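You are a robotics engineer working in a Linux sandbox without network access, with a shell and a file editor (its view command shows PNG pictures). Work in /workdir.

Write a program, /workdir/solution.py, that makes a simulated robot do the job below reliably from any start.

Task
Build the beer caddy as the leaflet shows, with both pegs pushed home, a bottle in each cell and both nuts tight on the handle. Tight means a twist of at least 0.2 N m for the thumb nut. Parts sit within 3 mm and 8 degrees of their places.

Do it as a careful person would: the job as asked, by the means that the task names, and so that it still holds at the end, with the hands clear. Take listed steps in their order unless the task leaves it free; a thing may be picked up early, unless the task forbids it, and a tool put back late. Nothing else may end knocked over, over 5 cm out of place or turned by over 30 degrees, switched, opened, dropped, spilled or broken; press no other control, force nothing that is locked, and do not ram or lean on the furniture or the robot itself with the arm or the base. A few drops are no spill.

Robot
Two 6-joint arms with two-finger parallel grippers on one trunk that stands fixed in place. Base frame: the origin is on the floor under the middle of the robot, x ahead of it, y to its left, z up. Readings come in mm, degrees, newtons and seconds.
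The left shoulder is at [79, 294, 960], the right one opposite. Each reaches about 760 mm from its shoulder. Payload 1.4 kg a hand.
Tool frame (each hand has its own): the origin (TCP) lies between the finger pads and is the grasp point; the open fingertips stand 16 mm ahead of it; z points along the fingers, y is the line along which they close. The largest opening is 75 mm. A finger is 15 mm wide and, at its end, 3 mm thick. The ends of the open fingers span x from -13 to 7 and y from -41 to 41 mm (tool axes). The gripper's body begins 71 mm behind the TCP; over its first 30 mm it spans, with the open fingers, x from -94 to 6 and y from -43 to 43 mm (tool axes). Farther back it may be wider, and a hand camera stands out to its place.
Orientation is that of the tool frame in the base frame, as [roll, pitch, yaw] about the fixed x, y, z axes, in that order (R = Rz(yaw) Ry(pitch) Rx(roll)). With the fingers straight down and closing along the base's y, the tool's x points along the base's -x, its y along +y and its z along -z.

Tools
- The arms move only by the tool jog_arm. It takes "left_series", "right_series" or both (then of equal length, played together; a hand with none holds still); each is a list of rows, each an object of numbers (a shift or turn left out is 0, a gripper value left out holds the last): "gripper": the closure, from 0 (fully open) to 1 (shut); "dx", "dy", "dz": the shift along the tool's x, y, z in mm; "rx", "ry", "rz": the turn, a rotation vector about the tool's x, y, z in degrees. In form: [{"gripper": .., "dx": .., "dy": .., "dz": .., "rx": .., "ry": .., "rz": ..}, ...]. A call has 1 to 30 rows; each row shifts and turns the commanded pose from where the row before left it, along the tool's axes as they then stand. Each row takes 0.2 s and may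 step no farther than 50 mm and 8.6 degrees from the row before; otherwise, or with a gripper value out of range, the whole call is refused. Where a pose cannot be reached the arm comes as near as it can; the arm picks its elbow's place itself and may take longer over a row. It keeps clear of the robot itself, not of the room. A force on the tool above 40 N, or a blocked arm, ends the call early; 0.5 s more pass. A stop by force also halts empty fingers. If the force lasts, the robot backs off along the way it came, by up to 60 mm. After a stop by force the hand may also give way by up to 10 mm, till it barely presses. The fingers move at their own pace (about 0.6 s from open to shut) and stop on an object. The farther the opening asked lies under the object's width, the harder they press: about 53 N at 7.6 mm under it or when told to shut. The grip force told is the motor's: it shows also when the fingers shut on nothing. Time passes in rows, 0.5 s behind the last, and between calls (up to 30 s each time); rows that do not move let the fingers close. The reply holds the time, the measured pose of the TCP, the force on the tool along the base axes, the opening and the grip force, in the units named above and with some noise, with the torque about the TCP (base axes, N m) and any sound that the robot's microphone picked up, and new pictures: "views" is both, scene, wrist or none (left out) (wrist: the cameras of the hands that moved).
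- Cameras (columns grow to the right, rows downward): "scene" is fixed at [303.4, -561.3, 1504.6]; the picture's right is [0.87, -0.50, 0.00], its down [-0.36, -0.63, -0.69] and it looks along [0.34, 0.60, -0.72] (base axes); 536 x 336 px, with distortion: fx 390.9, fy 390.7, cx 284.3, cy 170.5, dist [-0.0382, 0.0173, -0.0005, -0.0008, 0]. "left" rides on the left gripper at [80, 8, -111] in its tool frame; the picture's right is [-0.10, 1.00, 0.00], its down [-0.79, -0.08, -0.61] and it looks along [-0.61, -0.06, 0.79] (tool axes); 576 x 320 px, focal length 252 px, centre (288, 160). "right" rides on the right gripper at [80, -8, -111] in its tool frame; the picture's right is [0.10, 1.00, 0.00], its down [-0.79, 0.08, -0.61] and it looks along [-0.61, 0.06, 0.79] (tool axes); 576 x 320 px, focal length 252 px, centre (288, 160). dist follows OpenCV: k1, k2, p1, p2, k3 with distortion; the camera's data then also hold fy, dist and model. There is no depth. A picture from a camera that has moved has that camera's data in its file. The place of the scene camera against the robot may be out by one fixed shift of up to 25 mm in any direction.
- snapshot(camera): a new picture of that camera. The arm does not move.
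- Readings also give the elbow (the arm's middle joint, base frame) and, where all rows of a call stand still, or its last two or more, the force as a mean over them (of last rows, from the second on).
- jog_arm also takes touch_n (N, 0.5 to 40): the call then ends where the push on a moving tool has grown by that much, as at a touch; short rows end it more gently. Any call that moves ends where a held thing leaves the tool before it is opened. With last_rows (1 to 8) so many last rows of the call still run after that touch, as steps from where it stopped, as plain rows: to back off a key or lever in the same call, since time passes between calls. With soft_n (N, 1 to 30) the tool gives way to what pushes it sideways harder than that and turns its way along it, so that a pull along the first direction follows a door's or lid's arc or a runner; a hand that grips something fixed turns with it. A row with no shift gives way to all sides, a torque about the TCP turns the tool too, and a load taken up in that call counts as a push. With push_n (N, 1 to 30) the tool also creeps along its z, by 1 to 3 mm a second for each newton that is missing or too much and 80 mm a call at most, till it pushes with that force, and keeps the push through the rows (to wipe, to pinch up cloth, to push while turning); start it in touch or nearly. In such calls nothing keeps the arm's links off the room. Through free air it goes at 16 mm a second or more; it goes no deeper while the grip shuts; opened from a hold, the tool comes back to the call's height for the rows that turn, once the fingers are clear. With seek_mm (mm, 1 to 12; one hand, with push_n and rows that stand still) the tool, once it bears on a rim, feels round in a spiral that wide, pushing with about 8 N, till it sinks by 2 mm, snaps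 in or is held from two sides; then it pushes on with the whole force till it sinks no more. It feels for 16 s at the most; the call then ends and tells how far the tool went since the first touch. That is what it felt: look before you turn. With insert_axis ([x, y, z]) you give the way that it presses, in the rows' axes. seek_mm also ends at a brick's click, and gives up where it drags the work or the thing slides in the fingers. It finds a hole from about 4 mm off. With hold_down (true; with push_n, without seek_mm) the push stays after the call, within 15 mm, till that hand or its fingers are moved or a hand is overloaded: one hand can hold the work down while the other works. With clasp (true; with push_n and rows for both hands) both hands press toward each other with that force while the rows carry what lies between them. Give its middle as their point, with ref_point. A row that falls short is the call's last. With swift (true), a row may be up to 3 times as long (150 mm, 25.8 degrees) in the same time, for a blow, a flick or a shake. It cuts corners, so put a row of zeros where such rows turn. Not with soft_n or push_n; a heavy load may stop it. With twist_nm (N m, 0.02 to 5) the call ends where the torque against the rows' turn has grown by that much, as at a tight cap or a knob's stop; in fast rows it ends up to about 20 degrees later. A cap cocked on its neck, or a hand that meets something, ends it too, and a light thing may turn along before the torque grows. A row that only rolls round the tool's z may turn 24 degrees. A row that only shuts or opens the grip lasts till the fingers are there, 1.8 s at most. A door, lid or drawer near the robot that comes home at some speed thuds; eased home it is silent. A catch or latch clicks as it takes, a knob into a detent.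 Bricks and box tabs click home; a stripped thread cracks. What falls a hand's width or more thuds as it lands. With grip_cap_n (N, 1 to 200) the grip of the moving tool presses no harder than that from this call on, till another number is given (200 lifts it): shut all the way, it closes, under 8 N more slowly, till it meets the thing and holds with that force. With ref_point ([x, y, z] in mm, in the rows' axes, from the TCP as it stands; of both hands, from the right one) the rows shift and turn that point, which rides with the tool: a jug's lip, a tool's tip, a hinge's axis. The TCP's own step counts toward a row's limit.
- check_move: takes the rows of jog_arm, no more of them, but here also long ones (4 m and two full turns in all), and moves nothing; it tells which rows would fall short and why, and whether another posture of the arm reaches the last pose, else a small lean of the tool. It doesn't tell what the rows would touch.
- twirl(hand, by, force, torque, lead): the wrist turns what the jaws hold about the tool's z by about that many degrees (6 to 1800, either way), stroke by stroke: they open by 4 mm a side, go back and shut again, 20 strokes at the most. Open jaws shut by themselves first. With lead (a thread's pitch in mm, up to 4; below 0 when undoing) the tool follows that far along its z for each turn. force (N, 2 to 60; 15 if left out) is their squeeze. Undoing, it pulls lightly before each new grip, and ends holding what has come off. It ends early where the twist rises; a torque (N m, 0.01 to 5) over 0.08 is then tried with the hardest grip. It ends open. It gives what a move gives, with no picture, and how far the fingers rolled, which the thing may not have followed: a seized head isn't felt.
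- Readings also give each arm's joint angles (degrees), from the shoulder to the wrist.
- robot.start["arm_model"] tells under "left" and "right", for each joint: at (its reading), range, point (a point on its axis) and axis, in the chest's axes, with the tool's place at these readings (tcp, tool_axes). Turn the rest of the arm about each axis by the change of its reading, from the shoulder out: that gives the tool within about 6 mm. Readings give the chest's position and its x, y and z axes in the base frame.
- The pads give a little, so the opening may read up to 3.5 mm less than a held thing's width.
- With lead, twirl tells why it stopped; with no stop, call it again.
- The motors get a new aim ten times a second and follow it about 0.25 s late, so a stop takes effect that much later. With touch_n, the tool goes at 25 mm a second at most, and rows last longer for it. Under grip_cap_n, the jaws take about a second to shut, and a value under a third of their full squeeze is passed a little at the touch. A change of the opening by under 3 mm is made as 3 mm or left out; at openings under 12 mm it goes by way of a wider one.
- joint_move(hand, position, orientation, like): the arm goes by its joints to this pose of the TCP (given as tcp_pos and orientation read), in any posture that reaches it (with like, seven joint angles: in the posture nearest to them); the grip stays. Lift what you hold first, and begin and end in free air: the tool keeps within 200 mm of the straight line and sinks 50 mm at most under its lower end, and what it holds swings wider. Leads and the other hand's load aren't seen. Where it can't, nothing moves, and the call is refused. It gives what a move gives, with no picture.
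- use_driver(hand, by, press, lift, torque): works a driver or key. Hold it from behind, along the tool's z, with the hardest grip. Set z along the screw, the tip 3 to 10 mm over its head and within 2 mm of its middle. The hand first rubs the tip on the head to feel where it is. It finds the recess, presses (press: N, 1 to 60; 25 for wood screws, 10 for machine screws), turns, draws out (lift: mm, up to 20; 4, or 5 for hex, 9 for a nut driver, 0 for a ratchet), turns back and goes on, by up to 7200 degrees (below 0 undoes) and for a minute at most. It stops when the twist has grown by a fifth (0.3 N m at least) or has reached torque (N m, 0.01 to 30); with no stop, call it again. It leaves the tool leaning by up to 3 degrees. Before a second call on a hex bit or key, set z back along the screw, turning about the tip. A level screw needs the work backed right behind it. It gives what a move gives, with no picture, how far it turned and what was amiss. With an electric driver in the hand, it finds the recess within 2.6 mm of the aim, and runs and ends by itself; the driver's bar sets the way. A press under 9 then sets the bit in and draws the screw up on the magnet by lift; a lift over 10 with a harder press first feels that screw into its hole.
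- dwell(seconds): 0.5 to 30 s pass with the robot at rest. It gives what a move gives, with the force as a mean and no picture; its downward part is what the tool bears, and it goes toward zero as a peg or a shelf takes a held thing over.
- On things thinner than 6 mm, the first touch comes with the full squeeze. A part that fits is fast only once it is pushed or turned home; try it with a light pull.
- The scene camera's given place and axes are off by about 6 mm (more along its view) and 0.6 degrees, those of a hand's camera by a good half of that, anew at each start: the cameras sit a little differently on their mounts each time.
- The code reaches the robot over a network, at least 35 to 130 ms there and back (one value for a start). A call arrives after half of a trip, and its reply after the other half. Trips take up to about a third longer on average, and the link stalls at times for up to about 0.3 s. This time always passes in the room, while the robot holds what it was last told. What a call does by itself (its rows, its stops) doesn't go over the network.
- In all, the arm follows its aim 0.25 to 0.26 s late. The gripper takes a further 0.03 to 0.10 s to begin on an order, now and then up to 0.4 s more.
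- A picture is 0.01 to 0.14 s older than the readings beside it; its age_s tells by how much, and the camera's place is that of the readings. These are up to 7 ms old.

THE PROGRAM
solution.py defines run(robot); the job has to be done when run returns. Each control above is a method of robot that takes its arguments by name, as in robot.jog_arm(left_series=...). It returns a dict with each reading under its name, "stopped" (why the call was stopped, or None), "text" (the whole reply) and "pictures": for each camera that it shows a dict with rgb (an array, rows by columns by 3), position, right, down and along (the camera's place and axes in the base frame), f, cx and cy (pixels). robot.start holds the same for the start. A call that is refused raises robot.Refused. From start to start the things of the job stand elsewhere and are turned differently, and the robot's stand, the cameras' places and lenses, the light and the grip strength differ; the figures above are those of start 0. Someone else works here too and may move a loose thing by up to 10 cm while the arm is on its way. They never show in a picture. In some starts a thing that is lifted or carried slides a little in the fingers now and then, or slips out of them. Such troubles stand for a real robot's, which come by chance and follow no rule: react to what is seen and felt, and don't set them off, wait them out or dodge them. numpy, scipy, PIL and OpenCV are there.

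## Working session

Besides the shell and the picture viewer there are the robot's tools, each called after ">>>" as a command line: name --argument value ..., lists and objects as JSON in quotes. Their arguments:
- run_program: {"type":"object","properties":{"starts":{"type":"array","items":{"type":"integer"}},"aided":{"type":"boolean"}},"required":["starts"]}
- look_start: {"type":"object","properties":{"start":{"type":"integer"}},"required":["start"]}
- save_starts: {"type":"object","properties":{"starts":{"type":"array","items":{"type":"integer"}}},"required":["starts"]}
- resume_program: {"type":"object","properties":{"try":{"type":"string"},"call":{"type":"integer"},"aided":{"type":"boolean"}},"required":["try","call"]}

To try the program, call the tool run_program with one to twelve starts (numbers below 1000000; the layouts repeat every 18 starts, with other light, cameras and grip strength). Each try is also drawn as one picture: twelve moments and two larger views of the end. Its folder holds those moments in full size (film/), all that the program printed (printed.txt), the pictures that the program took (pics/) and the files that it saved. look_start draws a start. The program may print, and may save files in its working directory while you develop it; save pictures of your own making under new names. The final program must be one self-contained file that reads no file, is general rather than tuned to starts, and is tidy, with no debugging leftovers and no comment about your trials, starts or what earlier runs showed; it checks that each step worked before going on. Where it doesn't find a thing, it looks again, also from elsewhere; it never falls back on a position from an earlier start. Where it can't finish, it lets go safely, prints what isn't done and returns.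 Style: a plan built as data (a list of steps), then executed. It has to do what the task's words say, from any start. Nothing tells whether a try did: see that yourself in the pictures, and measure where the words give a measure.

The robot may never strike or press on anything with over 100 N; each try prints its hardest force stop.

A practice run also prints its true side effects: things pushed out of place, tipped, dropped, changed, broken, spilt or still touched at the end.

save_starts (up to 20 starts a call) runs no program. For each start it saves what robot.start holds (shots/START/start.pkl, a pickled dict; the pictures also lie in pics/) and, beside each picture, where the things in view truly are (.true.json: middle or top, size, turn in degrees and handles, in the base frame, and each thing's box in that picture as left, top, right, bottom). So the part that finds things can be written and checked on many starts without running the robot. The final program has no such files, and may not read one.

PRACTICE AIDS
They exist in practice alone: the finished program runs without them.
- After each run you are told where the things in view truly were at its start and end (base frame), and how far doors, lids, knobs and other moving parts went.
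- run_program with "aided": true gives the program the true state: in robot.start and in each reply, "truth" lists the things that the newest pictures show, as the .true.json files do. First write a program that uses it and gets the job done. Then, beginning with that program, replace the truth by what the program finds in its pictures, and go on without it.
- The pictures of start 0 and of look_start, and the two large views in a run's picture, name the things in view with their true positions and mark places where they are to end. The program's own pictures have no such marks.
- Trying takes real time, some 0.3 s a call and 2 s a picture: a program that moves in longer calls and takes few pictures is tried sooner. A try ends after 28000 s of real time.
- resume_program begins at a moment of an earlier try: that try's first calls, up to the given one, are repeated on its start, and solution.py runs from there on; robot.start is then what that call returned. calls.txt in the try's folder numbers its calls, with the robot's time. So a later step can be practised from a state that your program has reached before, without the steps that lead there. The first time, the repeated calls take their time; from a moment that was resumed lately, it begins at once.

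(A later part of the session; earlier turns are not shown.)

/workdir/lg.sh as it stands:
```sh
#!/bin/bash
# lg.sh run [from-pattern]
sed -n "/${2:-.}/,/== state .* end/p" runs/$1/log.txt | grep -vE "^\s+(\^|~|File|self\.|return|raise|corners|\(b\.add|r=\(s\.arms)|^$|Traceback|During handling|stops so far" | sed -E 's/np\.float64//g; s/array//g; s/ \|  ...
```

```bash
cd /workdir && cat src/p5_finding.py; sed -n 60,207p src/p2_shapes.py; cat dev/log.py dev/e2.py
```

```text
# ---------------------------------------------------------------- finding and following things

# What is looked for: its colour, how many there are, the turns to try, and its members as
# (kind, x, y, z, yaw). The parts that stand in racks are looked for together with their racks.
Sought = namedtuple("Sought", "material count yaws members")
SOUGHT = [
    Sought(GREEN, 1, range(-9, 10, 3), [
        ("slat rack", 0, 0, 0, 0), ("slat", -52, 0, 4, -90), ("slat", 0, 0, 4, -90),
        ("forked divider", 52, 0, 4, -90), ("board rack", 183, 20, 0, 0),
        ("end board", 183, -12, 4, 90), ("end board", 183, 52, 4, -90)]),
    Sought(PALE, 1, range(0, 180, 9), [("floor", 0, 0, 0, 0)]),
    Sought(BROWN, 1, range(-15, 16, 5), [("divider stand", 0, 0, 0, 0), ("notched divider", 0, 0, 4, 0)]),
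    Sought(BRASS, 4, [0], [("bottle", 0, 0, 0, 0)]),
    Sought(BROWN, 1, range(0, 180, 6), [("handle", 0, 0, 0, 0)]),
    Sought(BROWN, 2, range(0, 360, 15), [("peg", 0, 0, 9, 0)]),
    Sought(BRASS, 2, [0], [("nut", 0, 0, 0, 0)]),
]
RACKS = ("slat rack", "board rack", "divider stand")
WORKTOP = np.array([(-112.0, -660.0), (385.0, 225.0)])  # corners, from the slat rack's middle
AHEAD = flat(390, 290, BENCH_Z)  # until that rack is found: puts the worktop squarely before the robot
ON_BENCH = spread(1, z=0.04, tilt=0.03, yaw=0.7)  # how a thing slides on the bench
SLID = np.array([1.5, 0.02, 1.5, 0.05, 2.0, 0.05])  # how it slides between the fingers, along the tool's axes


def soft(values, width):
    return 0.5 + 0.5 * np.tanh(values / (2 * width))


def colour_maps(view, free):
    """For each material, how well each pixel's colour suits it, judged against the grey bench."""
    logs = np.log(cv2.GaussianBlur(view.rgb.astype(np.float32), (0, 0), 0.8) + 8)
    hues = np.stack([logs[..., 0] - logs[..., 2], logs[..., 1] - logs[..., 0]], axis=2)
    grey = free & (np.abs(hues[..., 0] - 0.07) < 0.2) & (np.abs(hues[..., 1] + 0.03) < 0.1)
    warm, green = np.moveaxis(hues - (np.median(hues[grey], axis=0) if grey.any() else 0), 2, 0)
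    red, wood = -green - 0.39 * warm, soft(warm - 0.2, 0.04)
    glare = soft(logs[..., :2].min(2) - 5.42, 0.03) * soft(warm - 0.02, 0.02)
    greens = cv2.morphologyEx(soft(green - 0.09, 0.02), cv2.MORPH_CLOSE, np.ones((7, 7)))
    return {GREEN: greens,
            PALE: np.maximum(glare, wood * soft(0.03 - red, 0.012) * soft(0.75 - warm, 0.05)),
            BROWN: soft(warm - 0.36, 0.06) * soft(red + 0.003, 0.012) * soft(0.36 - red, 0.02),
            BRASS: np.maximum(glare, wood * soft(-0.04 - red, 0.015))}


def template(sought, random):
    """Points inside the pieces of the sought colour, and a fence of points round them."""
    pieces = [apply(flat(*place), piece.corners) for kind, *place in sought.members
              for piece in SHAPES[kind].solids if piece.material == sought.material]
    inside = np.vstack([random.dirichlet(np.full(len(corners), 1.5 / len(corners)), 48 // len(pieces)) @ corners
                        for corners in pieces])
    corners = np.vstack(pieces)
    swollen = (corners[:, None, :2] + ring(6.0, 8)).reshape(-1, 2)
    hull = swollen[ConvexHull(swollen).vertices]
    hull = np.vstack([hull, hull[:1]])
    run = np.r_[0, np.cumsum(np.linalg.norm(np.diff(hull, axis=0), axis=1))]
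    fence = np.c_[tuple(np.interp(np.arange(24) * run[-1] / 24, run, column) for column in hull.T)]
    return np.vstack([inside, lift(fence, 2, corners[:, 2].min()), lift(fence, 2, corners[:, 2].max())])


def colour_guesses(world, view, camera, sought, colour, hits):
    """Poses on the bench at which the sought thing's colour fills its outline, with scores, best first."""
    points = template(sought, world.random)
    inside = points[:-48]
    middle = inside[np.linalg.norm(inside - inside.mean(0), axis=1).argmin()]
    known = (hits.owner >= 0) & (hits.material == sought.material)
    rows, columns = np.nonzero((colour > 0.6) & ~known)
    rays = view.rays(np.c_[columns, rows]) @ camera[:3, :3].T
    rays = rays[rays[:, 2] < -0.1]
    places = camera[:2, 3] + rays[:, :2] * (BENCH_Z + middle[2] - camera[2, 3]) / rays[:, 2:]
    low, high = ((170, -480), (870, 520)) if world.bench is None else world.bench[:2, 3] + WORKTOP
    places = np.unique(np.round(places[((places > low) & (places < high)).all(1)] / 3) * 3, axis=0)
    places = world.random.permutation(places)[:30000 // max(len(sought.yaws), 10)]
    to_camera = inv(camera).astype(np.float32)

    def score(places, yaw):
        local = (points - [*middle[:2], 0]) @ (to_camera[:3, :3] @ rot("z", yaw)).T
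        seen = (apply(to_camera, lift(places, 2, BENCH_Z))[:, None] + local).astype(np.float32)
        pixels = view.project(seen)
        column, row = np.moveaxis(np.clip(np.rint(pixels), 0, view.size - 1).astype(int), 2, 0)
        hidden = ~view.holds(pixels, 0) | known[row, column]
        hidden |= (hits.owner[row, column] >= 0) & (hits.depth[row, column] < seen[..., 2])
        values = colour[row, column]
        filled = np.where(hidden, 0.3, values)[:, :-48].mean(1)
        fence = np.where(hidden, 0.2, values)[:, -48:].reshape(len(places), 2, 24).min(1).mean(1)
        return filled - 1.5 * fence

    if not len(places):
        return
    scores = np.array([score(places, yaw) for yaw in sought.yaws])
    while scores.max() > 0.4:
        turn, best = np.unravel_index(scores.argmax(), scores.shape)
        near = places[best] + world.random.normal(size=(150, 2)) * 3
        yaws = [sought.yaws[turn] + step for step in ((-6, -3, 0, 3, 6) if len(sought.yaws) > 1 else (0,))]
        fine = np.array([score(near, yaw) for yaw in yaws])
        step, nearest = np.unravel_index(fine.argmax(), fine.shape)
        yield flat(*near[nearest], BENCH_Z, yaws[step]) @ frame((-middle[0], -middle[1], 0)), fine.max()
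        alike = np.abs(wrap(np.array(sought.yaws) - sought.yaws[turn], 180)) < 40
        scores[np.ix_(alike, np.linalg.norm(places - places[best], axis=1) < 30)] = 0


def try_guess(world, hand, view, sought, pose, colour_score):
    """Keeps a guess if the picture shows the edges of such a thing there."""
    before = world.snapshot()
    (kind, *place), *others = sought.members
    group = [world.add(kind, pose @ flat(*place), EXACT)]
    camera, errors = world.locate(world.camera[hand])
    ray = pose[:3, 3] - camera[:3, 3]
    errors = carried(errors, ray)
    errors[:3] -= np.outer(ray / ray[2], errors[2])
    errors[3:5] = 0
    world.tie(group[0], errors)
    world.loosen(group[0], ON_BENCH * [6, 6, 1, 1, 1, 0 if len(sought.yaws) == 1 else 7])
    for kind, *place in others:
        doubt = spread(3, z=0.04, tilt=0.03, yaw=0.5) if kind in RACKS else spread(1, tilt=0.4, yaw=0.4)
        group.append(world.add(kind, flat(*place), doubt, group[0]))
    scores = np.array([(0, 0), *world.fit(hand, view, group).values()])
    there = world.pose(group[0])[:2, 3]
    crowded = any(thing.parent is None and thing not in group and norm(thing.pose[:2, 3] - there) < 20
                  for thing in world.things)
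    agreement, outline = scores.T
    if (crowded or outline.sum() < 5 or (agreement[outline > 25] < 0.4).any()
            or np.average(agreement, weights=outline) < 0.76 - 0.25 * colour_score):
        world.restore(before)
        return False
    if group[0].kind == "slat rack":
        world.bench = world.pose(group[0])
    elif group[0].kind != "floor":
        group[0].found_from = camera[:3, 3]
    return True


def missing(world):
    return [sought for sought in SOUGHT if len(world.all(sought.members[-1][0])) < sought.count]


def doubtful(world):
    return [thing for thing in world.things if thing.found_from is not None]


def find_missing(world, hand, view):
    """Looks through a view for all that has not been found yet or has been lost."""
    hits = None
    for sought in missing(world):
        for _ in range(sought.count):
            camera = world.pose(world.camera[hand])
            if hits is None:
                grid = np.mgrid[1:view.size[1]:3, 1:view.size[0]:3]
                coarse = cast(view, camera, world.bodies(hand)[1], grid[::-1].reshape(2, -1).T.astype(float))
                fine = np.ix_(np.arange(view.size[1]) // 3, np.arange(view.size[0]) // 3)
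                hits = Hits(*(column.reshape(grid[0].shape)[fine] for column in coarse[:3]), None, None)
                colours = colour_maps(view, hits.material == GREY)
            guesses = colour_guesses(world, view, camera, sought, colours[sought.material], hits)
            if not any(try_guess(world, hand, view, sought, *guess) for guess in itertools.islice(guesses, 4)):
                break
            hits = None
            if sought not in missing(world):
                break


def is_loose(thing):
    return thing.parent is None and thing.kind not in RACKS and thing.kind != "floor"


def members(world, root):
    return [root] + [thing for thing in world.things if thing.parent is root]


def root_of(world, thing):
    """The thing on the bench, or in a hand, that carries this one."""
    return root_of(world, thing.parent) if thing.parent in world.things else thing


def mean_score(scores, things):
    """The mean agreement of some things, and the amount of their outline."""
    agreement, outline = np.array([(0, 1e-6)] + [scores[thing] for thing in things if thing in scores]).T
    return np.average(agreement, weights=outline), outline.sum()


def unsettle(world, root, mm):
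    """Allows that a thing has slid by so much, on the bench or between the fingers."""
    if root.parent is None:
        world.loosen(root, ON_BENCH * [mm, mm, 1, 1, 1, mm])
    else:
        world.loosen(root, SLID * mm / 2, world.pose(root.parent))


def fit_widely(world, hand, view, group, flex=0.0):
    """Fits a group; what agrees badly is tried again with more doubt, and the better fit is kept.

    flex is the share of that doubt that also falls on the camera's own place."""
    before, families = world.snapshot(), {}
    for thing in group:
        families.setdefault(root_of(world, thing), []).append(thing)
    scores = world.fit(hand, view, group)
    for mm in (4, 12):
        poor = [root for root, family in families.items()
                for agreement, outline in [mean_score(scores, family)] if agreement < 0.58 and outline > 8]
        if not poor:
            break
        best, doubted = world.snapshot(), sum((families[root] for root in poor), [])
        world.restore(before)
        world.loosen(world.flex[hand], FLEX * mm * flex)
        for root in poor:
            unsettle(world, root, mm)
        wider = world.fit(hand, view, group)
        if (mean_score(wider, doubted)[0] > max(mean_score(scores, doubted)[0] + 0.1, 0.5)
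                and mean_score(wider, group)[0] > mean_score(scores, group)[0]):
            scores = wider
        else:
            world.restore(best)
    return scores


def absorb(world, hand, view, watched=()):
    """Learns what a view shows; gives the agreement and the outline seen for each thing in it."""
    if world.held(hand) is None:
        world.fit(hand, view, world.fingers[hand], 0.6)
    steady = [thing for thing in world.things if thing not in watched and not is_loose(thing)]
    scores = fit_widely(world, hand, view, steady, 0.17) if steady else {}
    for thing in list(watched) + [thing for thing in world.things if is_loose(thing) and thing not in watched]:
        scores.update(world.fit(hand, view, [thing]) if thing.seat else fit_widely(world, hand, view, [thing]))
    for root in [thing for thing in world.things if thing.parent is None]:
        family = members(world, root)
        agreement, outline = mean_score(scores, family)
        if agreement > 0.5:
            root.misses = 0
            if root in doubtful(world) and outline > 6 and norm(world.pose(world.camera[hand])[:3, 3] - root.found_from) > 80:
                root.found_from = None
        elif agreement < 0.33 and outline > 6:
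            root.misses += 2 if agreement < 0.15 and outline > 40 else 1
        as_found = any([kind for kind, *_ in sought.members] == [thing.kind for thing in family] for sought in SOUGHT)
        if root.misses >= 2 and as_found:
            world.things = [thing for thing in world.things if thing not in family]
    find_missing(world, hand, view)
    world.bench = world.pose(world.all("slat rack")[0]) if world.all("slat rack") else None
    return scores
        return self

    def turned(self, profile, axis, material, rims=()):
        """A round piece from (level, radius) pairs; rims are the indices of its sharp circles."""
        for (z0, r0), (z1, r1) in zip(profile, profile[1:]):
            ends = [lift(ring(r0), axis, z0), lift(ring(r1), axis, z1)]
            self.solids.append(solid(np.vstack(ends), material))
            self.rounds.append((axis, z0, r0, z1, r1))
        for level, radius in (profile[i] for i in rims):
            self.outline(lift(ring(radius * 1.005, 20), axis, level))
        return self

    def inside(self, points):
        hit = np.zeros(points.shape[:-1], bool)
        for piece in self.solids:
            hit |= (points @ piece.normals.T <= piece.offsets).all(-1)
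        return hit

    def finish(self):
        """Spreads points along the edges, leaving out seams between the solids."""
        self.corners = np.vstack([piece.corners for piece in self.solids])
        points, tangents, labels = [np.zeros((0, 3))], [np.zeros((0, 3))], [np.zeros(0, int)]
        for label, (a, b) in enumerate(self.lines):
            count = max(1, round(norm(b - a) / self.spacing))
            points.append(a + np.outer((np.arange(count) + 0.5) / count, b - a))
            tangents.append(np.tile(unit(b - a), (count, 1)))
            labels.append(np.full(count, label))
        points, tangents, labels = np.vstack(points), np.vstack(tangents), np.concatenate(labels)
        across = unit(np.cross(tangents, [0.31, 0.53, 0.79]))
        around = ring(0.4, 16) @ np.stack([across, np.cross(tangents, across)], axis=1)
        filled = self.inside(points[:, None] + around).sum(1)
        mouths = np.zeros(len(points), bool)
        for piece in self.solids:
            if piece.material == HOLE:
                mouths |= (points @ piece.normals.T <= piece.offsets + 0.1).all(1)
        keep = mouths | ((filled != 8) & (filled < 15))
        self.points, self.tangents, self.labels = points[keep], tangents[keep], labels[keep]
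        return self

    def edge_points(self, eye):
        """Edge points, their directions and their edges' numbers, as seen from a point."""
        points, tangents, labels = [self.points], [self.tangents], [self.labels]
        for number, (axis, z0, r0, z1, r1) in enumerate(self.rounds):
            seen, slope = np.delete(eye, axis), (r1 - r0) / (z1 - z0)
            cosine = (r0 + slope * (eye[axis] - z0)) / max(norm(seen), 1e-6)
            if abs(cosine) >= 1:
                continue
            count = max(1, round((z1 - z0) / self.spacing))
            for way in (0, 1):
                angle = np.arctan2(seen[1], seen[0]) + (2 * way - 1) * np.arccos(cosine)
                out = np.array([[np.cos(angle), np.sin(angle)]])
                a, b = lift(r0 * out, axis, z0)[0], lift(r1 * out, axis, z1)[0]
                points.append(a + np.outer((np.arange(count) + 0.5) / count, b - a))
                tangents.append(np.tile(unit(b - a), (count, 1)))
                labels.append(np.full(count, len(self.lines) + 2 * number + way))
        return np.vstack(points), np.vstack(tangents), np.concatenate(labels)


def span(size, middle=0.0):
    return middle - size / 2, middle + size / 2


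def floor_shape():
    shape = Shape().box(span(184), span(160), (0, 24), PALE)
    for end in (-1, 1):
        shape.hole(rectangle(*span(12.8, 66 * end), *span(80.8)), 2, 24)
        shape.hole(ring(4.25, 12, (0, 14)), 0, 92 * end)
    return shape.hole(rectangle(*span(6.8), *span(120.4)), 2, 24)


def board_shape():
    shape = Shape().box(span(12), span(80), (0, 20), PALE).box((-6, 1), span(156), (20, 104), PALE)
    for across in ((-78, -69.2), (-60, 60), (69.2, 78)):
        shape.box((1, 6), across, (20, 104), PALE)
    shape.prism([(-52, 104), (52, 104), (15, 205), (-15, 205)], 0, -6, 6, PALE)
    return shape.turned([(205, 3), (237, 3)], 2, STEEL)


def divider_shape(whole, cut):
    shape = Shape().box(span(119), span(6), whole, BROWN)
    return shape.box((-59.5, -3.5), span(6), cut, BROWN).box((3.5, 59.5), span(6), cut, BROWN)


def handle_shape():
    shape = Shape().box(span(168), span(26), (0, 16), BROWN)
    return shape.hole(ring(3.7, 12, (-66, 0)), 2, 16).hole(ring(3.7, 12, (66, 0)), 2, 16)


def bottle_shape():
    shape = Shape().turned([(0, 27), (40, 27)], 2, GLASS, [1]).turned([(40, 27), (80, 27)], 2, UNKNOWN, [1])
    shape.turned([(80, 27), (100, 27), (120, 19.3), (140, 11.7), (158, 11.7)], 2, GLASS)
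    return shape.turned([(158, 15), (168, 15)], 2, BRASS, [0, 1])


FINGER_TIP = np.array([(5.5, .1, 15.7), (5.5, 2.9, 15.7), (-5.4, .1, 15.7), (-5.4, 2, 15.7), (-17.3, .1, 2.6)])


def finger_shape(way):
    """A finger, with its pad in the plane y = 0; way tells on which side of it the finger lies."""
    shape, mirror = Shape(4), np.array([1, way, 1])
    tip = FINGER_TIP * mirror
    knee = np.array([(6.1, 7.4, -11.7), (6.1, 1.6, -11.7), (-29.1, .6, -11.7), (-29.1, 5, -11.7)]) * mirror
    root = np.array([(7.4, 22.7, -52), (7.4, 4, -52), (-46.4, 1.8, -31), (-71, 4, -52), (-71, 20, -52)]) * mirror
    shape.solids += [solid(np.vstack([tip, knee]), ROBOT), solid(np.vstack([knee, root]), ROBOT)]
    shape.lines += [(tip[1], knee[0]), (knee[0], root[0]), (tip[0], tip[1]), (tip[0], tip[2]),
                    (tip[2], tip[4]), (tip[4], knee[2]), (knee[2], root[2])]
    return shape.box((-92, 7.5), sorted((4 * way, 24 * way)), (-70, -52), ROBOT, edges=False)


def hand_shape(side):
    shape = Shape().box((-94, 7), span(90), (-101, -70), ROBOT, edges=False)
    shape.box((-20, 7), sorted((0, 45 * side)), (-76, -62), ROBOT, edges=False)
    return shape.box((-74, -14), span(60), (-195, -101), ROBOT, edges=False)


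def camera_shape(side):
    shape = Shape().box((74, 104), span(30, 8 * side), (-136, -106), ROBOT, edges=False)
    return shape.box((-14, 74), span(14, 4 * side), (-128, -112), ROBOT, edges=False)


SHAPES = {name: shape.finish() for name, shape in {
    "floor": floor_shape(),
    "end board": board_shape(),
    "peg": Shape(3).box((-30, -8), span(18), span(18), BROWN).turned(
        [(-8, 3.9), (26, 3.9), (30, 2.4)], 0, BROWN, [2]),
    "slat": Shape().box(span(129), span(8), (0, 72), GREEN),
    "notched divider": divider_shape((0, 40), (40, 72)),
    "forked divider": divider_shape((32, 64), (0, 32)),
    "bottle": bottle_shape(),
    "handle": handle_shape(),
    "nut": Shape(3).turned([(0, 7.8), (4, 7.8)], 2, BRASS, [0]).turned(
        [(4, 12.5), (14, 12.5)], 2, BRASS, [0, 1]).hole(ring(3.4), 2, 14),
    "board rack": Shape().box(span(104), span(100), (0, 23.6), PALE),
    "slat rack": Shape().box(span(124), span(146), (0, 13.8), PALE),
    "divider stand": Shape().box(span(133.5), span(27.5), (0, 13.8), PALE),
    "turning space": Shape().prism(ring(135, 16), 2, 0, 100, PALE, edges=False),
    "finger +": finger_shape(1), "finger -": finger_shape(-1),
    "left hand": hand_shape(1), "right hand": hand_shape(-1),
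    "left camera": camera_shape(1), "right camera": camera_shape(-1),
    "link": Shape().box(span(310), span(70), span(70), ROBOT, edges=False),
    "wrist": Shape().prism(ring(31, 12, (37, 0)), 2, -30, 90, ROBOT, edges=False).prism(
        [(-67, -20), (-37, -30), (37, 30), (37, 90), (3, 90), (-67, 20)], 1, -32, 32, ROBOT, edges=False),
}.items()}


def gripper_bodies(hand, opening):
    return [(SHAPES["finger +"], frame((0, opening / 2, 0))), (SHAPES["finger -"], frame((0, -opening / 2, 0))),
            (SHAPES[hand + " hand"], frame()), (SHAPES[hand + " camera"], frame())]
import pickle,time,sys,os,traceback
np.set_printoptions(precision=2,suppress=True,linewidth=200)
LOGF=open('log.txt','w')
def log(*a): print(*a,file=LOGF,flush=True)
class Proxy:
    def __init__(s,r,n=0): s.r=r; s.n=n; s.start=r.start; s.Refused=r.Refused; s.t=r.start.get('time',0); s.last={}
    def __getattr__(s,k):
        f=getattr(s.r,k)
        def g(**kw):
            out=f(**kw); s.n+=1; s.t=out.get('time',s.t); s.last=out
            if out.get('stopped'): log('   STOP',s.n,out['stopped'].split(';')[0],*[(h[0],out[h+'_gripper_width'],out[h+'_finger_force'],out[h+'_tcp_pos'],out[h+'_ft_force'],out[h+'_ft_torque']) for h in HANDS if h in out['stopped']])
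            for l in out['text'].split('\n'):
                if l.strip() and l.split(':')[0] not in out and k!='snapshot': log('   TEXT',s.n,l[:300])
            for key in out:
                if not re.match(r'(left|right)_|chest|time|text|taken|stopped|pictures|(left|right) joints allow',key): log('   NOTE',s.n,key,out[key])
            return out
        return g
def _draw(w,hand,view,s=1.5):
    things,bodies=w.bodies(hand)
    E=Edges(view,w.pose(w.camera[hand]),bodies,list(range(len(things))))
    im=cv2.resize(view.rgb[:,:,::-1].copy(),None,fx=s,fy=s,interpolation=cv2.INTER_CUBIC)
    if len(E.pixel):
        E.measure(3); ch=np.arange(len(E.pixel)); wt=E.nearest(ch,ch*0.,0.9)[1]
        for p,x in zip(E.pixel,wt):
            cv2.circle(im,tuple(np.round(((p+0.5)*s-0.5)*8).astype(int)),7,(0,0,255) if x<0.3 else (0,255,0),-1,cv2.LINE_AA,3)
    return np.ascontiguousarray(im[::-1,::-1])
CALLS=[]
def _dump(o,f):
    import pickle
    class P(pickle.Pickler):
        def persistent_id(s,x):
            if isinstance(x,Shape): return ('S',[k for k,v in SHAPES.items() if v is x][0])
            if isinstance(x,Proxy): return ('R',)
            if isinstance(x,type) and globals().get(x.__name__) is x and x.__module__==Thing.__module__: return ('C',x.__name__)
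    with open(f,'wb') as h: P(h).dump(o)
def _load(f,robot=None):
    class U(pickle.Unpickler):
        def persistent_load(s,p): return SHAPES[p[1]] if p[0]=='S' else robot if p[0]=='R' else globals()[p[1]]
    return U(open(f,'rb')).load()
def save(b,name=''):
    r=b.arms.robot; b.arms.reply={k:v for k,v in b.arms.reply.items() if k!='pictures'}
    _dump((b,r.n),f's{r.n:04d}.pkl'); log(f'== state {r.n} t={r.t} {name}')
def _wrap(cls,name,show):
    f=getattr(cls,name)
    def g(s,*a,**k):
        r=(s.arms if hasattr(s,'arms') else s).robot; log(f'[{r.n} {r.t:.0f}s] {name}',show(*a,**k)); return f(s,*a,**k)
    setattr(cls,name,g)
_look=Bench.look
def look(s,hand,watched=(),view=None):
    view=view or s.arms.picture(hand); r=s.arms.robot; t=time.process_time()
    _dump((s.world,hand,view.rgb,view.f,list(watched)),f'w{r.n:04d}.pkl') if not os.path.exists(f'w{r.n:04d}.pkl') and not (len(watched) and watched[0].kind=='nut' and watched[0].seat) else 0
    sc=_look(s,hand,watched,view)
    log(f'   look {r.n} {hand} {time.process_time()-t:.1f}s',' '.join(f'{t.kind[:6]}:{a:.2f}/{o:.0f}' for t,(a,o) in sc.items() if o>4 and (a<0.6 or t in watched or t.parent in s.world.tool.values())),'| missing',*[m.members[-1][0] for m in missing(s.world)])
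    cv2.imwrite(f'o{r.n:04d}.jpg',_draw(s.world,hand,view),[1,88]); return sc
Bench.look=look
_send=Arms.send
def send(s,aims,opening=None,**o):
    before=dict(s.world.joints); out=_send(s,aims,opening,**o)
    CALLS.append(dict(n=s.robot.n,aims=aims,before=before,after=dict(s.world.joints),opening=opening,held={h:getattr(s.world.held(h),'kind',None) for h in HANDS},reply={k:v for k,v in s.reply.items() if k not in('pictures','text')}))
    return out
Arms.send=send
_follow=Arms.follow
def follow(s,hand,way,opening=None,free=True):
    _follow(s,hand,way,opening,free); CALLS[-1].update(way=list(way),free=free,hand=hand)
    d,t=difference(tool_at(hand,way[-1]),tool_at(hand,s.world.joints[hand]))
    if norm(d)>3.5 or norm(t)>1: log(f'      move {s.robot.n} {hand} rows {len(way)} err',d.round(1),t.round(1),'F',s.force(hand),'w',s.world.opening[hand])
Arms.follow=follow
_wrap(Bench,'grasp',lambda m:(m.hand,m.thing.kind,m.take.pose[:3,3].round(),round(m.cost,1)))
_wrap(Bench,'set_down',lambda m:(m.give.pose[:3,3].round(),round(yaw_of(m.give.pose))))
_wrap(Bench,'slide',lambda m:(m.give.pose[-1][:3,3].round(),round(yaw_of(m.give.pose[-1]))))
_wrap(Bench,'rest',lambda h:h)
def finish(b):
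    pickle.dump(CALLS,open('calls.pkl','wb')); save(b,'end')
    for t in b.world.things:
        P=b.world.pose(t); log(t.kind,P[:3,3].round(1),round(yaw_of(P),1),round(tilt_of(P),1))
_wrap(Fitter,'fit',lambda h,t,s:(h,s.kind))
_wrap(Fitter,'leave',lambda h,t,w:(h,t.kind))
def rel(s,thing,way):
    P=s.on_floor(thing); togo=way.togo(P); Q=way.pose(togo); d=apply(P,way.lead)-apply(Q,way.lead); t=difference(Q,P)[1]
    sd=np.sqrt(np.diag(s.world.doubt(thing,s.floor,apply(s.world.pose(thing),way.lead))))
    return f'togo {togo:.1f} off {d.round(1)} turn {t.round(1)} sd {sd.round(2)}'
_press=Fitter.press
def press(s,hand,thing,way,steps):
    out=_press(s,hand,thing,way,steps)
    log(f'      press {s.arms.robot.n} rows {len(steps)} goal {steps[-1][0]:.1f} f {norm(steps[-1][3]):.1f} ->',rel(s,thing,way).split(' sd')[0],'F',s.arms.force(hand))
    if os.environ.get('PEEK',PEEK): s.look(other(hand),[thing]); log('        seen',rel(s,thing,way))
    return out
PEEK=False
Fitter.press=press
_lead=Fitter.lead_in
def lead_in(s,hand,thing,way):
    log('   lead_in',way.signs,rel(s,thing,way)); return _lead(s,hand,thing,way)
Fitter.lead_in=lead_in
_watch=Fitter.watch
def watch(s,hand,thing,way,*a,**k):
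    log('   before watch',rel(s,thing,way)); e=_watch(s,hand,thing,way,*a,**k); log('   after watch',rel(s,thing,way)); return e
Fitter.watch=watch
_carry=Builder.carry_out
def carry_out(s,step,seats):
    i=[k for k,x in enumerate(PLAN) if x is step][0]
    def action(b,seats):
        try: step.action(b,seats)
        except Exception as e:
            log('TROUBLE',i,repr(e),'>'.join(f.name for f in traceback.extract_tb(e.__traceback__)[1:] if f.name!='g')); save(b,'trouble %d'%i); raise
    ok=_carry(s,step._replace(action=action,title='%d'%i),seats); save(s,'step %d %s'%(i,ok)); return ok
Builder.carry_out=carry_out
_recover=Builder.recover
def recover(s,kind=None):
    log('recover',kind)
    try: _recover(s,kind)
    except Exception as e: log('TROUBLE in recover',repr(e),'>'.join(f.name for f in traceback.extract_tb(e.__traceback__)[1:] if f.name!='g')); raise
Builder.recover=recover
def run(robot):
    t=time.time()
    if STATE:
        b,n=_load(STATE,None); b.arms.robot=Proxy(robot,n); b.world.read(robot.start); b.arms.reply=robot.start
    else: b=Builder(Proxy(robot))
    try:
        for i in TODO:
            if isinstance(i,str): exec(i); continue
            if not b.carry_out(PLAN[i],seats_from(i)): print('GAVE UP at',i); break
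        if i==len(PLAN)-1 or not STATE: b.clear_hands()
    except Exception as e: log(traceback.format_exc()); print('CRASH',repr(e))
    finish(b); print('real %.0f cpu %.0f'%(time.time()-t,time.process_time()))
```

```bash
cd /workdir && for s in 13 21 0; do echo "=== $s"; W=170 ./lg.sh 034_start$s "fit ('\(left\|right\)', 'notched" | grep -v "look " | head -42; done
```

```text
=== 13
[407 771s] fit ('right', 'notched divider')
[407 771s] rest left
 before watch togo 101.2 off [-0.8 0.7 0. ] turn [0.4 0.3 0.3] sd [3.15 1.71 2.44 0.71 1.92 0.28]
 after watch togo 99.5 off [-0.1 0.3 0. ] turn [0.2 0.5 0.5] sd [0.28 0.18 0.42 0.11 0.2 0.08]
 lead_in [-1 -1 -1] togo 81.8 off [-0.1 -0.2 0. ] turn [-0. -0.1 0. ] sd [0.25 0.23 0.31 0.09 0.12 0.07]
 press 418 rows 4 goal 77.8 f 0.5 -> togo 76.2 off [-0.3 0.2 0. ] turn [ 0.1 0.3 -0.1] F [-0.1 0.6 0.7]
 press 419 rows 5 goal 68.2 f 0.5 -> togo 67.6 off [1.8 0.7 0. ] turn [ 0.3 -0.1 -1. ] F [1. 0.3 0.2]
 press 420 rows 8 goal 51.6 f 0.5 -> togo 50.9 off [0. 0. 0.] turn [ 0.1 0.1 -0.2] F [ 0.4 0.6 -0.1]
 press 421 rows 9 goal 30.9 f 0.5 -> togo 30.0 off [-0.5 -0.3 0. ] turn [ 0.1 0.3 -0.2] F [0.1 0.3 0.5]
 press 422 rows 9 goal 10.0 f 0.5 -> togo 9.9 off [-0.5 -0.9 0. ] turn [-0.1 -0.1 -0.1] F [-0.1 0.3 0.8]
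 press 423 rows 4 goal 4.0 f 0.5 -> togo 7.7 off [-0.7 -0.2 0. ] turn [-0. 2.7 0. ] F [-0.7 -0.6 2.6]
 press 424 rows 22 goal 5.7 f 1.3 -> togo 8.1 off [-0.8 -0.2 0. ] turn [-0.1 0.5 0.1] F [0.8 0.8 0. ]
 press 425 rows 22 goal 6.1 f 1.6 -> togo 7.8 off [-0.2 -1.1 0. ] turn [-0.3 0.1 -0.2] F [0.7 1.4 1.8]
 press 426 rows 22 goal 5.8 f 1.9 -> togo 6.3 off [ 0.8 -1.1 0. ] turn [-0.1 0.4 -0.4] F [0.3 1.6 1.1]
 press 427 rows 22 goal 4.3 f 2.2 -> togo -0.0 off [ 1.5 -1.7 0. ] turn [-1. -4.7 0.1] F [2.8 1.5 0. ]
[428 824s] leave ('right', 'notched divider')
 check notched divider left 0.00 0 [0. 0. 0.]
 check notched divider right 0.09 34 [0. 0. 0.]
 check notched divider left 0.74 5 [-0.09 -0.03 2.99]
 check notched divider right 0.12 34 [-0.08 -0.03 2.96]
 check notched divider left 0.39 11 [-0.08 -0.03 2.99]
 move 440 right rows 8 err [-2. -2.1 -2.8] [-0.3 -0. -0.2] F [-0.3 -0.2 -0.4] w 21.8
 check notched divider right 0.13 40 [-0.08 -0.03 2.96]
TROUBLE 8 Changed('the notched divider is not seen at its place') add>check
== state 441 t=850.8 trouble 8
recover notched divider
 move 456 right rows 10 err [-3.1 -1. -1.7] [ 0.1 0.5 -0.2] F [-1. -0.6 0.2] w 21.8
TROUBLE 8 Trouble('not found: notched divider') add>fetch>find
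== state 493 t=977.8 trouble 8
recover notched divider
 move 526 right rows 27 err [-4.4 1. -1.5] [-0. 0.8 0.1] F [-2. 0.2 -0.2] w 21.8
 move 540 right rows 38 err [2.6 0.8 2.6] [ 0.1 -1. 0.2] F [ 0.5 -0.2 -1.7] w 21.8
TROUBLE 8 Trouble('not found: notched divider') add>fetch>find
== state 550 t=1140.6 trouble 8
recover None
 move 583 left rows 12 err [ 0.3 -1.4 4.6] [-0.4 -0.5 0.3] F [-1. 0.9 0.1] w 24.0
TROUBLE 8 Trouble('not found: notched divider') add>fetch>find
== state 604 t=1271.7 trouble 8
recover notched divider
 move 607 right rows 18 err [-1.6 0.1 -3.2] [-0. 0.4 -0.2] F [-2. -0.8 -0.4] w 21.8
 move 621 right rows 8 err [-3.8 -0.4 -1.1] [-0.2 0.5 0. ] F [ 0.6 0.1 -0.1] w 21.8
 move 623 left rows 24 err [ 1.3 -0.1 9.1] [-0.2 -1.3 -0.1] F [-0.9 0.3 -0.2] w 24.0
=== 21
[384 716s] fit ('right', 'notched divider')
 before watch togo 100.6 off [0.4 3.5 0. ] turn [ 0.7 0.1 -0.2] sd [3.08 1.68 2.38 0.78 1.89 0.26]
 after watch togo 100.2 off [0. 4.5 0. ] turn [ 0.6 0. -0.3] sd [0.32 0.2 0.39 0.11 0.18 0.09]
 lead_in [-1 -1 -1] togo 81.7 off [-0.2 -0.6 0. ] turn [-0.2 -0. -0.1] sd [0.26 0.22 0.29 0.08 0.12 0.08]
 press 392 rows 4 goal 77.7 f 0.5 -> togo 76.3 off [1.1 0.6 0. ] turn [ 0.1 -0. -0. ] F [-1. -0.6 -0.5]
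 press 393 rows 5 goal 68.3 f 0.5 -> togo 68.0 off [-1. -0.1 0. ] turn [-0.1 0.1 -1. ] F [1.4 1.3 0.1]
 press 394 rows 8 goal 52.0 f 0.5 -> togo 50.6 off [-1.8 0.7 0. ] turn [ 0.2 0.7 -0.1] F [-1. -1.5 -0.6]
 press 395 rows 9 goal 30.6 f 0.5 -> togo 29.2 off [-0.9 0.2 0. ] turn [-0. 0.2 -0.2] F [-1.4 -0.6 0.3]
 press 396 rows 9 goal 9.2 f 0.5 -> togo 8.6 off [-1.9 -0.4 0. ] turn [-0. 0.2 -0.1] F [-0.2 -0.3 0.5]
 press 397 rows 6 goal -1.5 f 0.5 -> togo 7.3 off [-0.3 -0.3 0. ] turn [ 0.8 7. -0.2] F [-1.1 -1.4 6.1]
 press 398 rows 22 goal 5.3 f 1.3 -> togo 7.7 off [-2. -0.3 0. ] turn [ 0.4 1.6 -0.3] F [2.9 0.7 1.3]
 press 399 rows 22 goal 5.7 f 1.6 -> togo 7.6 off [-0.8 -0.6 0. ] turn [-0. 0.7 0.2] F [-0.1 -0.2 0.9]
 press 400 rows 22 goal 5.6 f 1.9 -> togo 0.4 off [1.6 0.2 0. ] turn [-0.8 -6.6 -0. ] F [ 3. 1.6 -1.8]
[401 755s] leave ('right', 'notched divider')
 check notched divider left 0.00 0 [0. 0. 0.]
 check notched divider right 0.11 39 [0. 0. 0.]
 check notched divider left 0.77 6 [0.01 0.01 0.7 ]
 check notched divider right 0.36 54 [0.01 0.01 0.71]
 move 411 left rows 14 err [-3.7 0.3 -2.8] [ 0.3 0.5 -0.2] F [-1.9 0.9 0.1] w 23.8
 check notched divider left 0.31 39 [0.01 0.01 0.73]
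 check notched divider right 0.17 40 [0.01 0.01 0.72]
TROUBLE 8 Changed('the notched divider is not seen at its place') add>check
== state 414 t=784.8 trouble 8
recover notched divider
 move 436 left rows 10 err [ 3.8 0.6 -0.9] [-0. -0. 0.2] F [ 1.3 -0.4 -0.4] w 23.8
 move 438 left rows 9 err [-3.7 -1. 2.5] [-0.3 -0. -0. ] F [-1.6 1.6 -1.5] w 23.8
 move 442 right rows 12 err [-4. -1.5 -1.2] [-0.1 0.5 -0.1] F [-1.6 -0.4 0.4] w 21.8
 move 446 right rows 25 err [3. 2. 1.] [-0.1 -0.3 -0.1] F [ 2.3 -0.6 1.1] w 21.8
TROUBLE 8 Trouble('not found: notched divider') add>fetch>find
== state 515 t=1048.1 trouble 8
recover notched divider
 move 533 left rows 14 err [-2.2 -0. -2.9] [ 0.1 0.2 -0.2] F [-2.1 1.2 -0.3] w 23.8
TROUBLE 8 Trouble('not found: notched divider') add>fetch>find
== state 569 t=1170.7 trouble 8
recover None
 move 592 right rows 17 err [ 3.7 -0.2 0.8] [-0.3 -1. -0.1] F [ 1. -0.4 0.3] w 21.8
TROUBLE 8 Trouble('not found: notched divider') add>fetch>find
== state 625 t=1314.8 trouble 8
recover notched divider
 move 632 left rows 24 err [-1.9 -1.6 2.6] [-0.1 -0.3 -0.1] F [ 1.4 -0.7 -1.2] w 23.8
 move 641 right rows 7 err [ 1.5 -0.3 4.8] [-0.1 -0.5 -0.1] F [ 2.6 -0.2 0.8] w 21.8
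TROUBLE 8 Trouble('not found: notched divider') add>fetch>find
=== 0
[326 609s] fit ('right', 'notched divider')
 before watch togo 101.1 off [0.8 1.5 0. ] turn [0.4 0.4 0.1] sd [3.21 1.48 2.41 0.52 1.98 0.27]
 after watch togo 99.0 off [0.5 2. 0. ] turn [0.2 0.3 0.1] sd [0.16 0.16 0.14 0.1 0.11 0.09]
 move 334 right rows 4 err [-0.2 3. 3. ] [ 0.4 -0.4 0.1] F [-0.8 0.1 -1.9] w 5.0
 move 338 right rows 1 err [-2.6 -1.6 -2.7] [-0.5 0.4 0.2] F [1.8 0.1 1.3] w 5.0
 lead_in [-1 -1 -1] togo 79.5 off [-0.6 3.8 0. ] turn [0.6 0.3 0.2] sd [0.39 0.5 0.36 0.14 0.11 0.13]
 press 339 rows 4 goal 75.5 f 0.5 -> togo 73.5 off [2.7 0.5 0. ] turn [ 0.3 0.1 -3.2] F [1. 1.9 0.2]
 press 340 rows 5 goal 65.5 f 0.5 -> togo 65.5 off [ 0.9 -0.5 -0. ] turn [ 0.1 -0.2 0.1] F [ 1.2 1. -0.2]
 press 341 rows 8 goal 49.5 f 0.5 -> togo 48.6 off [-0.2 -0.5 0. ] turn [ 0.1 0.5 -0.2] F [1.1 2.5 0. ]
 press 342 rows 9 goal 28.6 f 0.5 -> togo 30.7 off [-0.3 -2.5 0. ] turn [-0.2 -0.2 0. ] F [1.7 1.3 0.2]
 press 343 rows 9 goal 10.7 f 0.5 -> togo 9.6 off [-0.9 -1.2 0. ] turn [-0.1 0.3 -0.1] F [0. 0.4 0.8]
 press 344 rows 4 goal 4.0 f 0.5 -> togo 1.7 off [1. 0. 0.] turn [-0.5 -3.4 -0.3] F [-1.2 -2.8 -0.1]
[345 644s] leave ('right', 'notched divider')
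 check notched divider left 0.00 0 [0. 0. 0.]
 check notched divider right 0.13 38 [0. 0. 0.]
 check notched divider left 0.45 7 [0. 0. 0.]
 check notched divider right 0.29 32 [0. 0. 0.]
 check notched divider left 0.48 24 [-0.55 -0.15 1.43]
== state 356 t=664.0 step 8 True
[356 664s] grasp ('left', 'forked divider', ([482., 313., 744.]), (1.8))
[365 682s] fit ('left', 'forked divider')
[365 682s] rest right
 before watch togo 100.0 off [0.9 1. 0. ] turn [0. 0. 0.1] sd [2.34 1.42 2.73 0.61 1.97 0.36]
 after watch togo 100.0 off [3.1 3.4 0. ] turn [ 0.2 -0.4 0.1] sd [0.15 0.17 0.12 0.13 0.12 0.13]
 lead_in [1 1 1] togo 66.1 off [-0.1 0.1 0. ] turn [-0. 0. -0.1] sd [0.36 0.52 0.3 0.17 0.2 0.19]
 press 379 rows 4 goal 62.1 f 0.5 -> togo 63.6 off [-0.4 -0.8 0. ] turn [-0. 0.1 0.1] F [ 1.2 -1.2 3.5]
 press 380 rows 5 goal 55.6 f 0.5 -> togo 62.7 off [-2. -0.7 0. ] turn [-0.3 0.6 -0. ] F [ 0.9 -0.9 7. ]
 press 381 rows 22 goal 60.7 f 1.3 -> togo 63.2 off [-1.7 -2. 0. ] turn [-0.4 0.7 0.1] F [ 1.7 -1.5 0.7]
 press 382 rows 22 goal 61.2 f 1.6 -> togo 63.2 off [-2.1 -1.1 0. ] turn [-0.5 0.7 -0. ] F [ 1.1 -0.8 2.4]
 press 383 rows 22 goal 61.2 f 1.9 -> togo 63.6 off [-2.6 -0.7 -0. ] turn [-0.5 0.4 -0.2] F [1.4 0. 2. ]
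 press 384 rows 22 goal 61.6 f 2.2 -> togo 54.8 off [-0.4 -1.2 -0. ] turn [-0.3 -0.4 -0.1] F [ 0.7 -1.1 -0.1]
 press 385 rows 5 goal 46.8 f 0.5 -> togo 49.1 off [-1.7 -3.6 0. ] turn [-0.5 0.2 0.1] F [-0.4 -0.1 1.6]
 press 386 rows 8 goal 33.1 f 0.5 -> togo 44.3 off [-1.1 -1. 0. ] turn [-0.6 0.4 -0.1] F [0.9 0.2 7.6]
 press 387 rows 22 goal 42.3 f 1.3 -> togo 44.3 off [-0.8 -2.7 0. ] turn [-0.6 0.2 0. ] F [ 0.8 -1. 0.5]
 press 388 rows 22 goal 42.3 f 1.6 -> togo 43.9 off [-1.4 -2. 0. ] turn [-0.7 0.1 -0.1] F [ 2.3 -0.5 0.6]
 press 389 rows 22 goal 41.9 f 1.9 -> togo 43.2 off [-0.9 -2.7 0. ] turn [-0.7 -0. -0.2] F [ 0.6 -0.7 2. ]
 press 390 rows 22 goal 41.2 f 2.2 -> togo 42.0 off [-0.7 -2.1 0. ] turn [-0.8 0.2 -0.2] F [0.6 0.3 0.2]
 press 391 rows 22 goal 40.0 f 2.5 -> togo 41.0 off [-1. -1.7 -0. ] turn [-0.9 0.1 -0.2] F [ 1.9 -0.2 1.9]
 before watch togo 99.9 off [-2.4 -1.8 0. ] turn [0.2 0.2 0.3] sd [2.2 1.28 2.39 0.6 1.94 0.34]
 after watch togo 100.1 off [-3. -0.1 0. ] turn [-0.3 0.4 0.2] sd [0.18 0.16 0.13 0.12 0.13 0.11]
 lead_in [1 1 1] togo 66.2 off [ 0. -0.6 0. ] turn [0. 0. 0.1] sd [0.31 0.43 0.18 0.15 0.2 0.19]
 press 403 rows 4 goal 62.2 f 0.5 -> togo 63.9 off [-0.8 -0.1 0. ] turn [-0.2 0.2 -0. ] F [0.9 0.4 2.6]
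```

```bash
cd /workdir && cat lg.sh sh2.py u5.py u6.py; ls start0/pics; ls v | head -30
```

```text
#!/bin/bash
# lg.sh run [from-pattern]
sed -n "/${2:-.}/,/== state .* end/p" runs/$1/log.txt | grep -vE "^\s+(\^|~|File|self\.|return|raise|corners|\(b\.add|r=\(s\.arms)|^$|Traceback|During handling|stops so far" | sed -E 's/np\.float64//g; s/array//g; s/ \| missing$//; s/ +/ /g' | cut -c1-${W:-170}
from tr import *
import sys
cols=int(sys.argv[1]); size={1:(864,480),2:(864,480),3:(576,320),4:(432,240)}[cols]; ims=[]
for a in sys.argv[2:]:
    d,ns=a.split(':')
    for n in map(int,ns.split(',')):
        im=cv2.resize(cv2.imread(f'runs/{d}/o{n:04d}.jpg'),size,interpolation=cv2.INTER_AREA); cv2.putText(im,d[4:].replace('start','s')+' '+str(n),(4,18),0,0.6,(0,255,255),2); ims.append(im)
sheet(ims,cols,'v/a.png')
from tr import *
import core,sys,time
core.log=lambda *a:None
b,n=load(sys.argv[1]); w=b.world; F=w.pose(b.floor); print(F[:3,3],yaw_of(F),w.bench[:3,3])
seats=seats_from(int(sys.argv[2]))[:int(sys.argv[3])]
print([round(m[0].cost,1) if m else None for m in rehearse(w,b.floor,F,seats)])
t=time.time(); S=sites_for(w,b.floor,seats); print(len(S),time.time()-t)
for s in S[:18]: print(s[:2,3].round(),round(yaw_of(s)),[round(m[0].cost,1) if m else None for m in rehearse(w,b.floor,s,seats)],[(m.hand,round(m.cost,1)) for m in slides_between(w,b.floor,F,s)[:2]])
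from tr import *
import core,sys,time
core.log=lambda *a:None
b,n=load(sys.argv[1]); w=b.world; F=w.pose(b.floor)
for t in w.things: P=w.pose(t); print(t.kind,P[:3,3].round(),round(yaw_of(P)),round(tilt_of(P)),is_loose(t),getattr(t.parent,'kind',t.parent),t.seat and t.seat.kind)
seats=seats_from(3)
for site in [flat(500,-30,740,122),flat(470,-30,740,110),flat(520,-40,740,95)]:
    print([round(m[0].cost,1) if m else None for m in rehearse(w,b.floor,site,seats[:6])])
000_left.json
000_left.png
000_right.json
000_right.png
000_scene.json
000_scene.png
a.png
b.png
c.png
m0.png
m1.png
m2.png
o1.txt
o2.txt
u4.pkl
```

```bash
cd /workdir && grep -n -B22 -A3 "TROUBLE 13" runs/034_start16/log.txt | head -70 | cut -c1-200; grep -hE "centre" runs/034_*/log.txt | head -40
```

```text
454-      press 593 rows 9 goal 18.4 f 0.5 -> togo 15.2 off [0.5 2.  0. ] turn [0.7 0.2 0.3] F [ 0.   0.  -3.5]
455-      press 594 rows 8 goal -1.5 f 0.5 -> togo -1.0 off [ 2.7 -0.6  0. ] turn [ 0.  -0.   0.2] F [ 0.3 -0.6 -1.6]
456-   look 595 left 0.1s bottle:0.74/21 | missing
457-   look 598 left 0.1s slat:0.55/15 bottle:0.74/20 | missing
458-   centre [ 2.47 -0.53  0.73]
459-   look 601 left 0.1s bottle:0.68/23 | missing
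460-   centre [1.52 0.4  1.38]
461-   look 604 left 0.1s slat:0.48/15 bottle:0.67/24 | missing
462-   centre [-0.11 -0.41 -0.06]
463-[604 1159s] leave ('right', 'bottle')
464-   look 608 left 0.1s slat:0.40/17 bottle:0.69/39 | missing
465-   check bottle left 0.69 39 [ 0.11  0.48 -3.09]
466-   look 609 right 0.1s bottle:0.52/16 | missing
467-   check bottle right 0.52 16 [ 0.12  0.6  -5.11]
468-   look 611 left 0.1s slat:0.59/15 slat:0.60/19 peg:0.36/23 floor:0.47/48 bottle:0.68/45 | missing
469-   check bottle left 0.68 45 [ 0.06  0.95 -5.07]
470-   look 613 right 0.2s peg:0.22/6 bottle:0.29/56 | missing
471-   check bottle right 0.29 56 [ 0.07  0.94 -5.07]
472-   look 615 left 0.1s slat:0.53/7 bottle:0.45/19 peg:0.43/13 bottle:0.80/33 | missing
473-   check bottle left 0.80 33 [ 0.05  0.95 -5.05]
474-   look 617 right 0.1s bottle:0.12/48 | missing
475-   check bottle right 0.12 48 [ 0.06  0.96 -5.03]
476:TROUBLE 13 Changed('the bottle is not seen at its place') add>check
477-== state 617 t=1180.5 trouble 13
478-recover bottle
479-   look 618 left 0.1s slat:0.59/7 bottle:0.46/20 peg:0.40/13 | missing
480-   look 619 right 0.1s bottle:0.12/48 | missing
481-   look 620 left 0.1s slat:0.57/7 bottle:0.60/17 bottle:0.48/20 peg:0.38/13 bottle:0.79/32 | missing
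482-   check bottle left 0.79 32 [ 0.17  1.   -5.01]
483-   look 621 right 0.1s bottle:0.11/48 | missing
484-   check bottle right 0.11 48 [ 0.17  1.01 -5.01]
485-   look 623 left 0.1s bottle:0.50/23 peg:0.42/18 floor:0.48/46 bottle:0.73/35 | missing
486-   check bottle left 0.73 35 [ 0.2   1.11 -4.98]
487-   look 625 right 0.1s bottle:0.56/18 bottle:0.20/55 | missing
488-   check bottle right 0.20 55 [ 0.2   1.11 -4.98]
489-   look 627 left 0.1s slat:0.53/12 bottle:0.63/38 | missing
490-   check bottle left 0.63 38 [ 0.26  1.2  -4.99]
491-   look 629 right 0.1s bottle:0.51/20 bottle:0.18/59 | missing
492-   check bottle right 0.18 59 [ 0.26  1.2  -4.99]
493:TROUBLE 13 Changed('the bottle is not seen at its place') add>check
494-== state 629 t=1194.0 trouble 13
495-recover bottle
496-   look 630 left 0.1s  | missing
497-   look 631 right 0.1s bottle:0.17/59 bottle:0.51/20 | missing
498-   look 632 left 0.1s bottle:0.66/40 | missing
499-   check bottle left 0.66 40 [ 0.23  1.13 -5.  ]
500-   look 633 right 0.1s bottle:0.51/20 bottle:0.16/59 | missing
501-   check bottle right 0.16 59 [ 0.23  1.12 -4.99]
502-   look 635 left 0.2s bottle:0.60/7 peg:0.26/9 bottle:0.45/40 | missing
503-   check bottle left 0.45 40 [ 0.23  1.12 -5.  ]
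504-   look 637 right 0.1s bottle:0.22/67 | missing
505-   check bottle right 0.22 67 [ 0.24  1.12 -4.99]
506-   look 639 left 0.2s bottle:0.31/47 bottle:0.58/44 peg:0.52/6 floor:0.51/15 bottle:0.26/35 | missing
507-   check bottle left 0.26 35 [ 0.24  1.12 -4.99]
508-   look 641 right 0.1s bottle:0.57/21 bottle:0.17/59 | missing
509-   check bottle right 0.17 59 [ 0.24  1.11 -4.99]
510:TROUBLE 13 Changed('the bottle is not seen at its place') add>check
511-== state 641 t=1211.9 trouble 13
512-recover None
513-   look 643 left 0.1s slat:0.48/6 bottle:0.19/42 bottle:0.35/30 bottle:0.52/42 bottle:0.59/36 peg:0.51/6 | missing
514-   look 644 right 0.1s bottle:0.18/59 bottle:0.57/21 | missing
515-   look 645 left 0.1s slat:0.45/6 bottle:0.19/42 bottle:0.56/41 bottle:0.59/36 peg:0.52/6 bottle:0.35/30 | missing
516-   check bottle left 0.35 30 [ 0.25  1.12 -4.98]
517-   look 646 right 0.1s bottle:0.56/21 bottle:0.18/59 | missing
518-   check bottle right 0.18 59 [ 0.25  1.12 -4.98]
519-   look 648 left 0.1s slat:0.52/9 forked:0.59/18 bottle:0.46/33 bottle:0.50/35 bottle:0.32/40 | missing
520-   check bottle left 0.32 40 [ 0.25  1.12 -4.98]
521-   look 650 right 0.1s bottle:0.54/29 bottle:0.27/53 | missing
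522-   check bottle right 0.27 53 [ 0.26  1.12 -4.98]
523-   look 652 left 0.2s peg:0.53/12 floor:0.56/23 bottle:0.27/57 | missing
   centre [-0.66  2.59  0.8 ]
   centre [-1.6  -0.36  0.81]
   centre [ 0.01 -0.25  1.1 ]
   centre [1.3  0.76 0.97]
   centre [1.29 0.68 0.94]
   centre [1.18 0.63 0.84]
   centre [0.88 1.59 0.17]
   centre [1.28 1.61 0.09]
   centre [1.02 1.51 0.47]
   centre [ 0.74 -0.57  1.31]
   centre [-1.22 -2.67  1.2 ]
   centre [-1.28 -1.64 -0.41]
   centre [-0.11 -2.11  3.15]
   centre [-1.46 -0.93  1.42]
   centre [-1.84 -0.04  2.32]
   centre [2.25 0.04 0.91]
   centre [-0.53  1.9   0.15]
   centre [-0.97  1.79 -0.5 ]
   centre [-1.68  1.51  0.96]
   centre [-1.81  1.41  1.26]
   centre [0.38 2.6  1.07]
   centre [-0.27  1.52  1.21]
   centre [2.7  3.68 1.59]
   centre [0.4  0.95 1.14]
   centre [0.48 0.88 0.8 ]
   centre [1.27 0.6  0.45]
   centre [0.84 0.47 0.47]
   centre [ 0.71 -0.74  1.12]
   centre [ 0.89 -0.5   1.02]
   centre [ 0.61 -0.68  0.86]
   centre [2.58 0.38 0.51]
   centre [1.34 0.18 0.67]
   centre [1.17 0.15 0.65]
   centre [-0.37  0.91  0.18]
   centre [-1.08 -1.73  0.46]
   centre [-1.06 -0.35  0.32]
   centre [-1.34  0.15  0.68]
   centre [-0.6   0.03  0.7 ]
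   centre [ 2.47 -0.53  0.73]
   centre [1.52 0.4  1.38]
```

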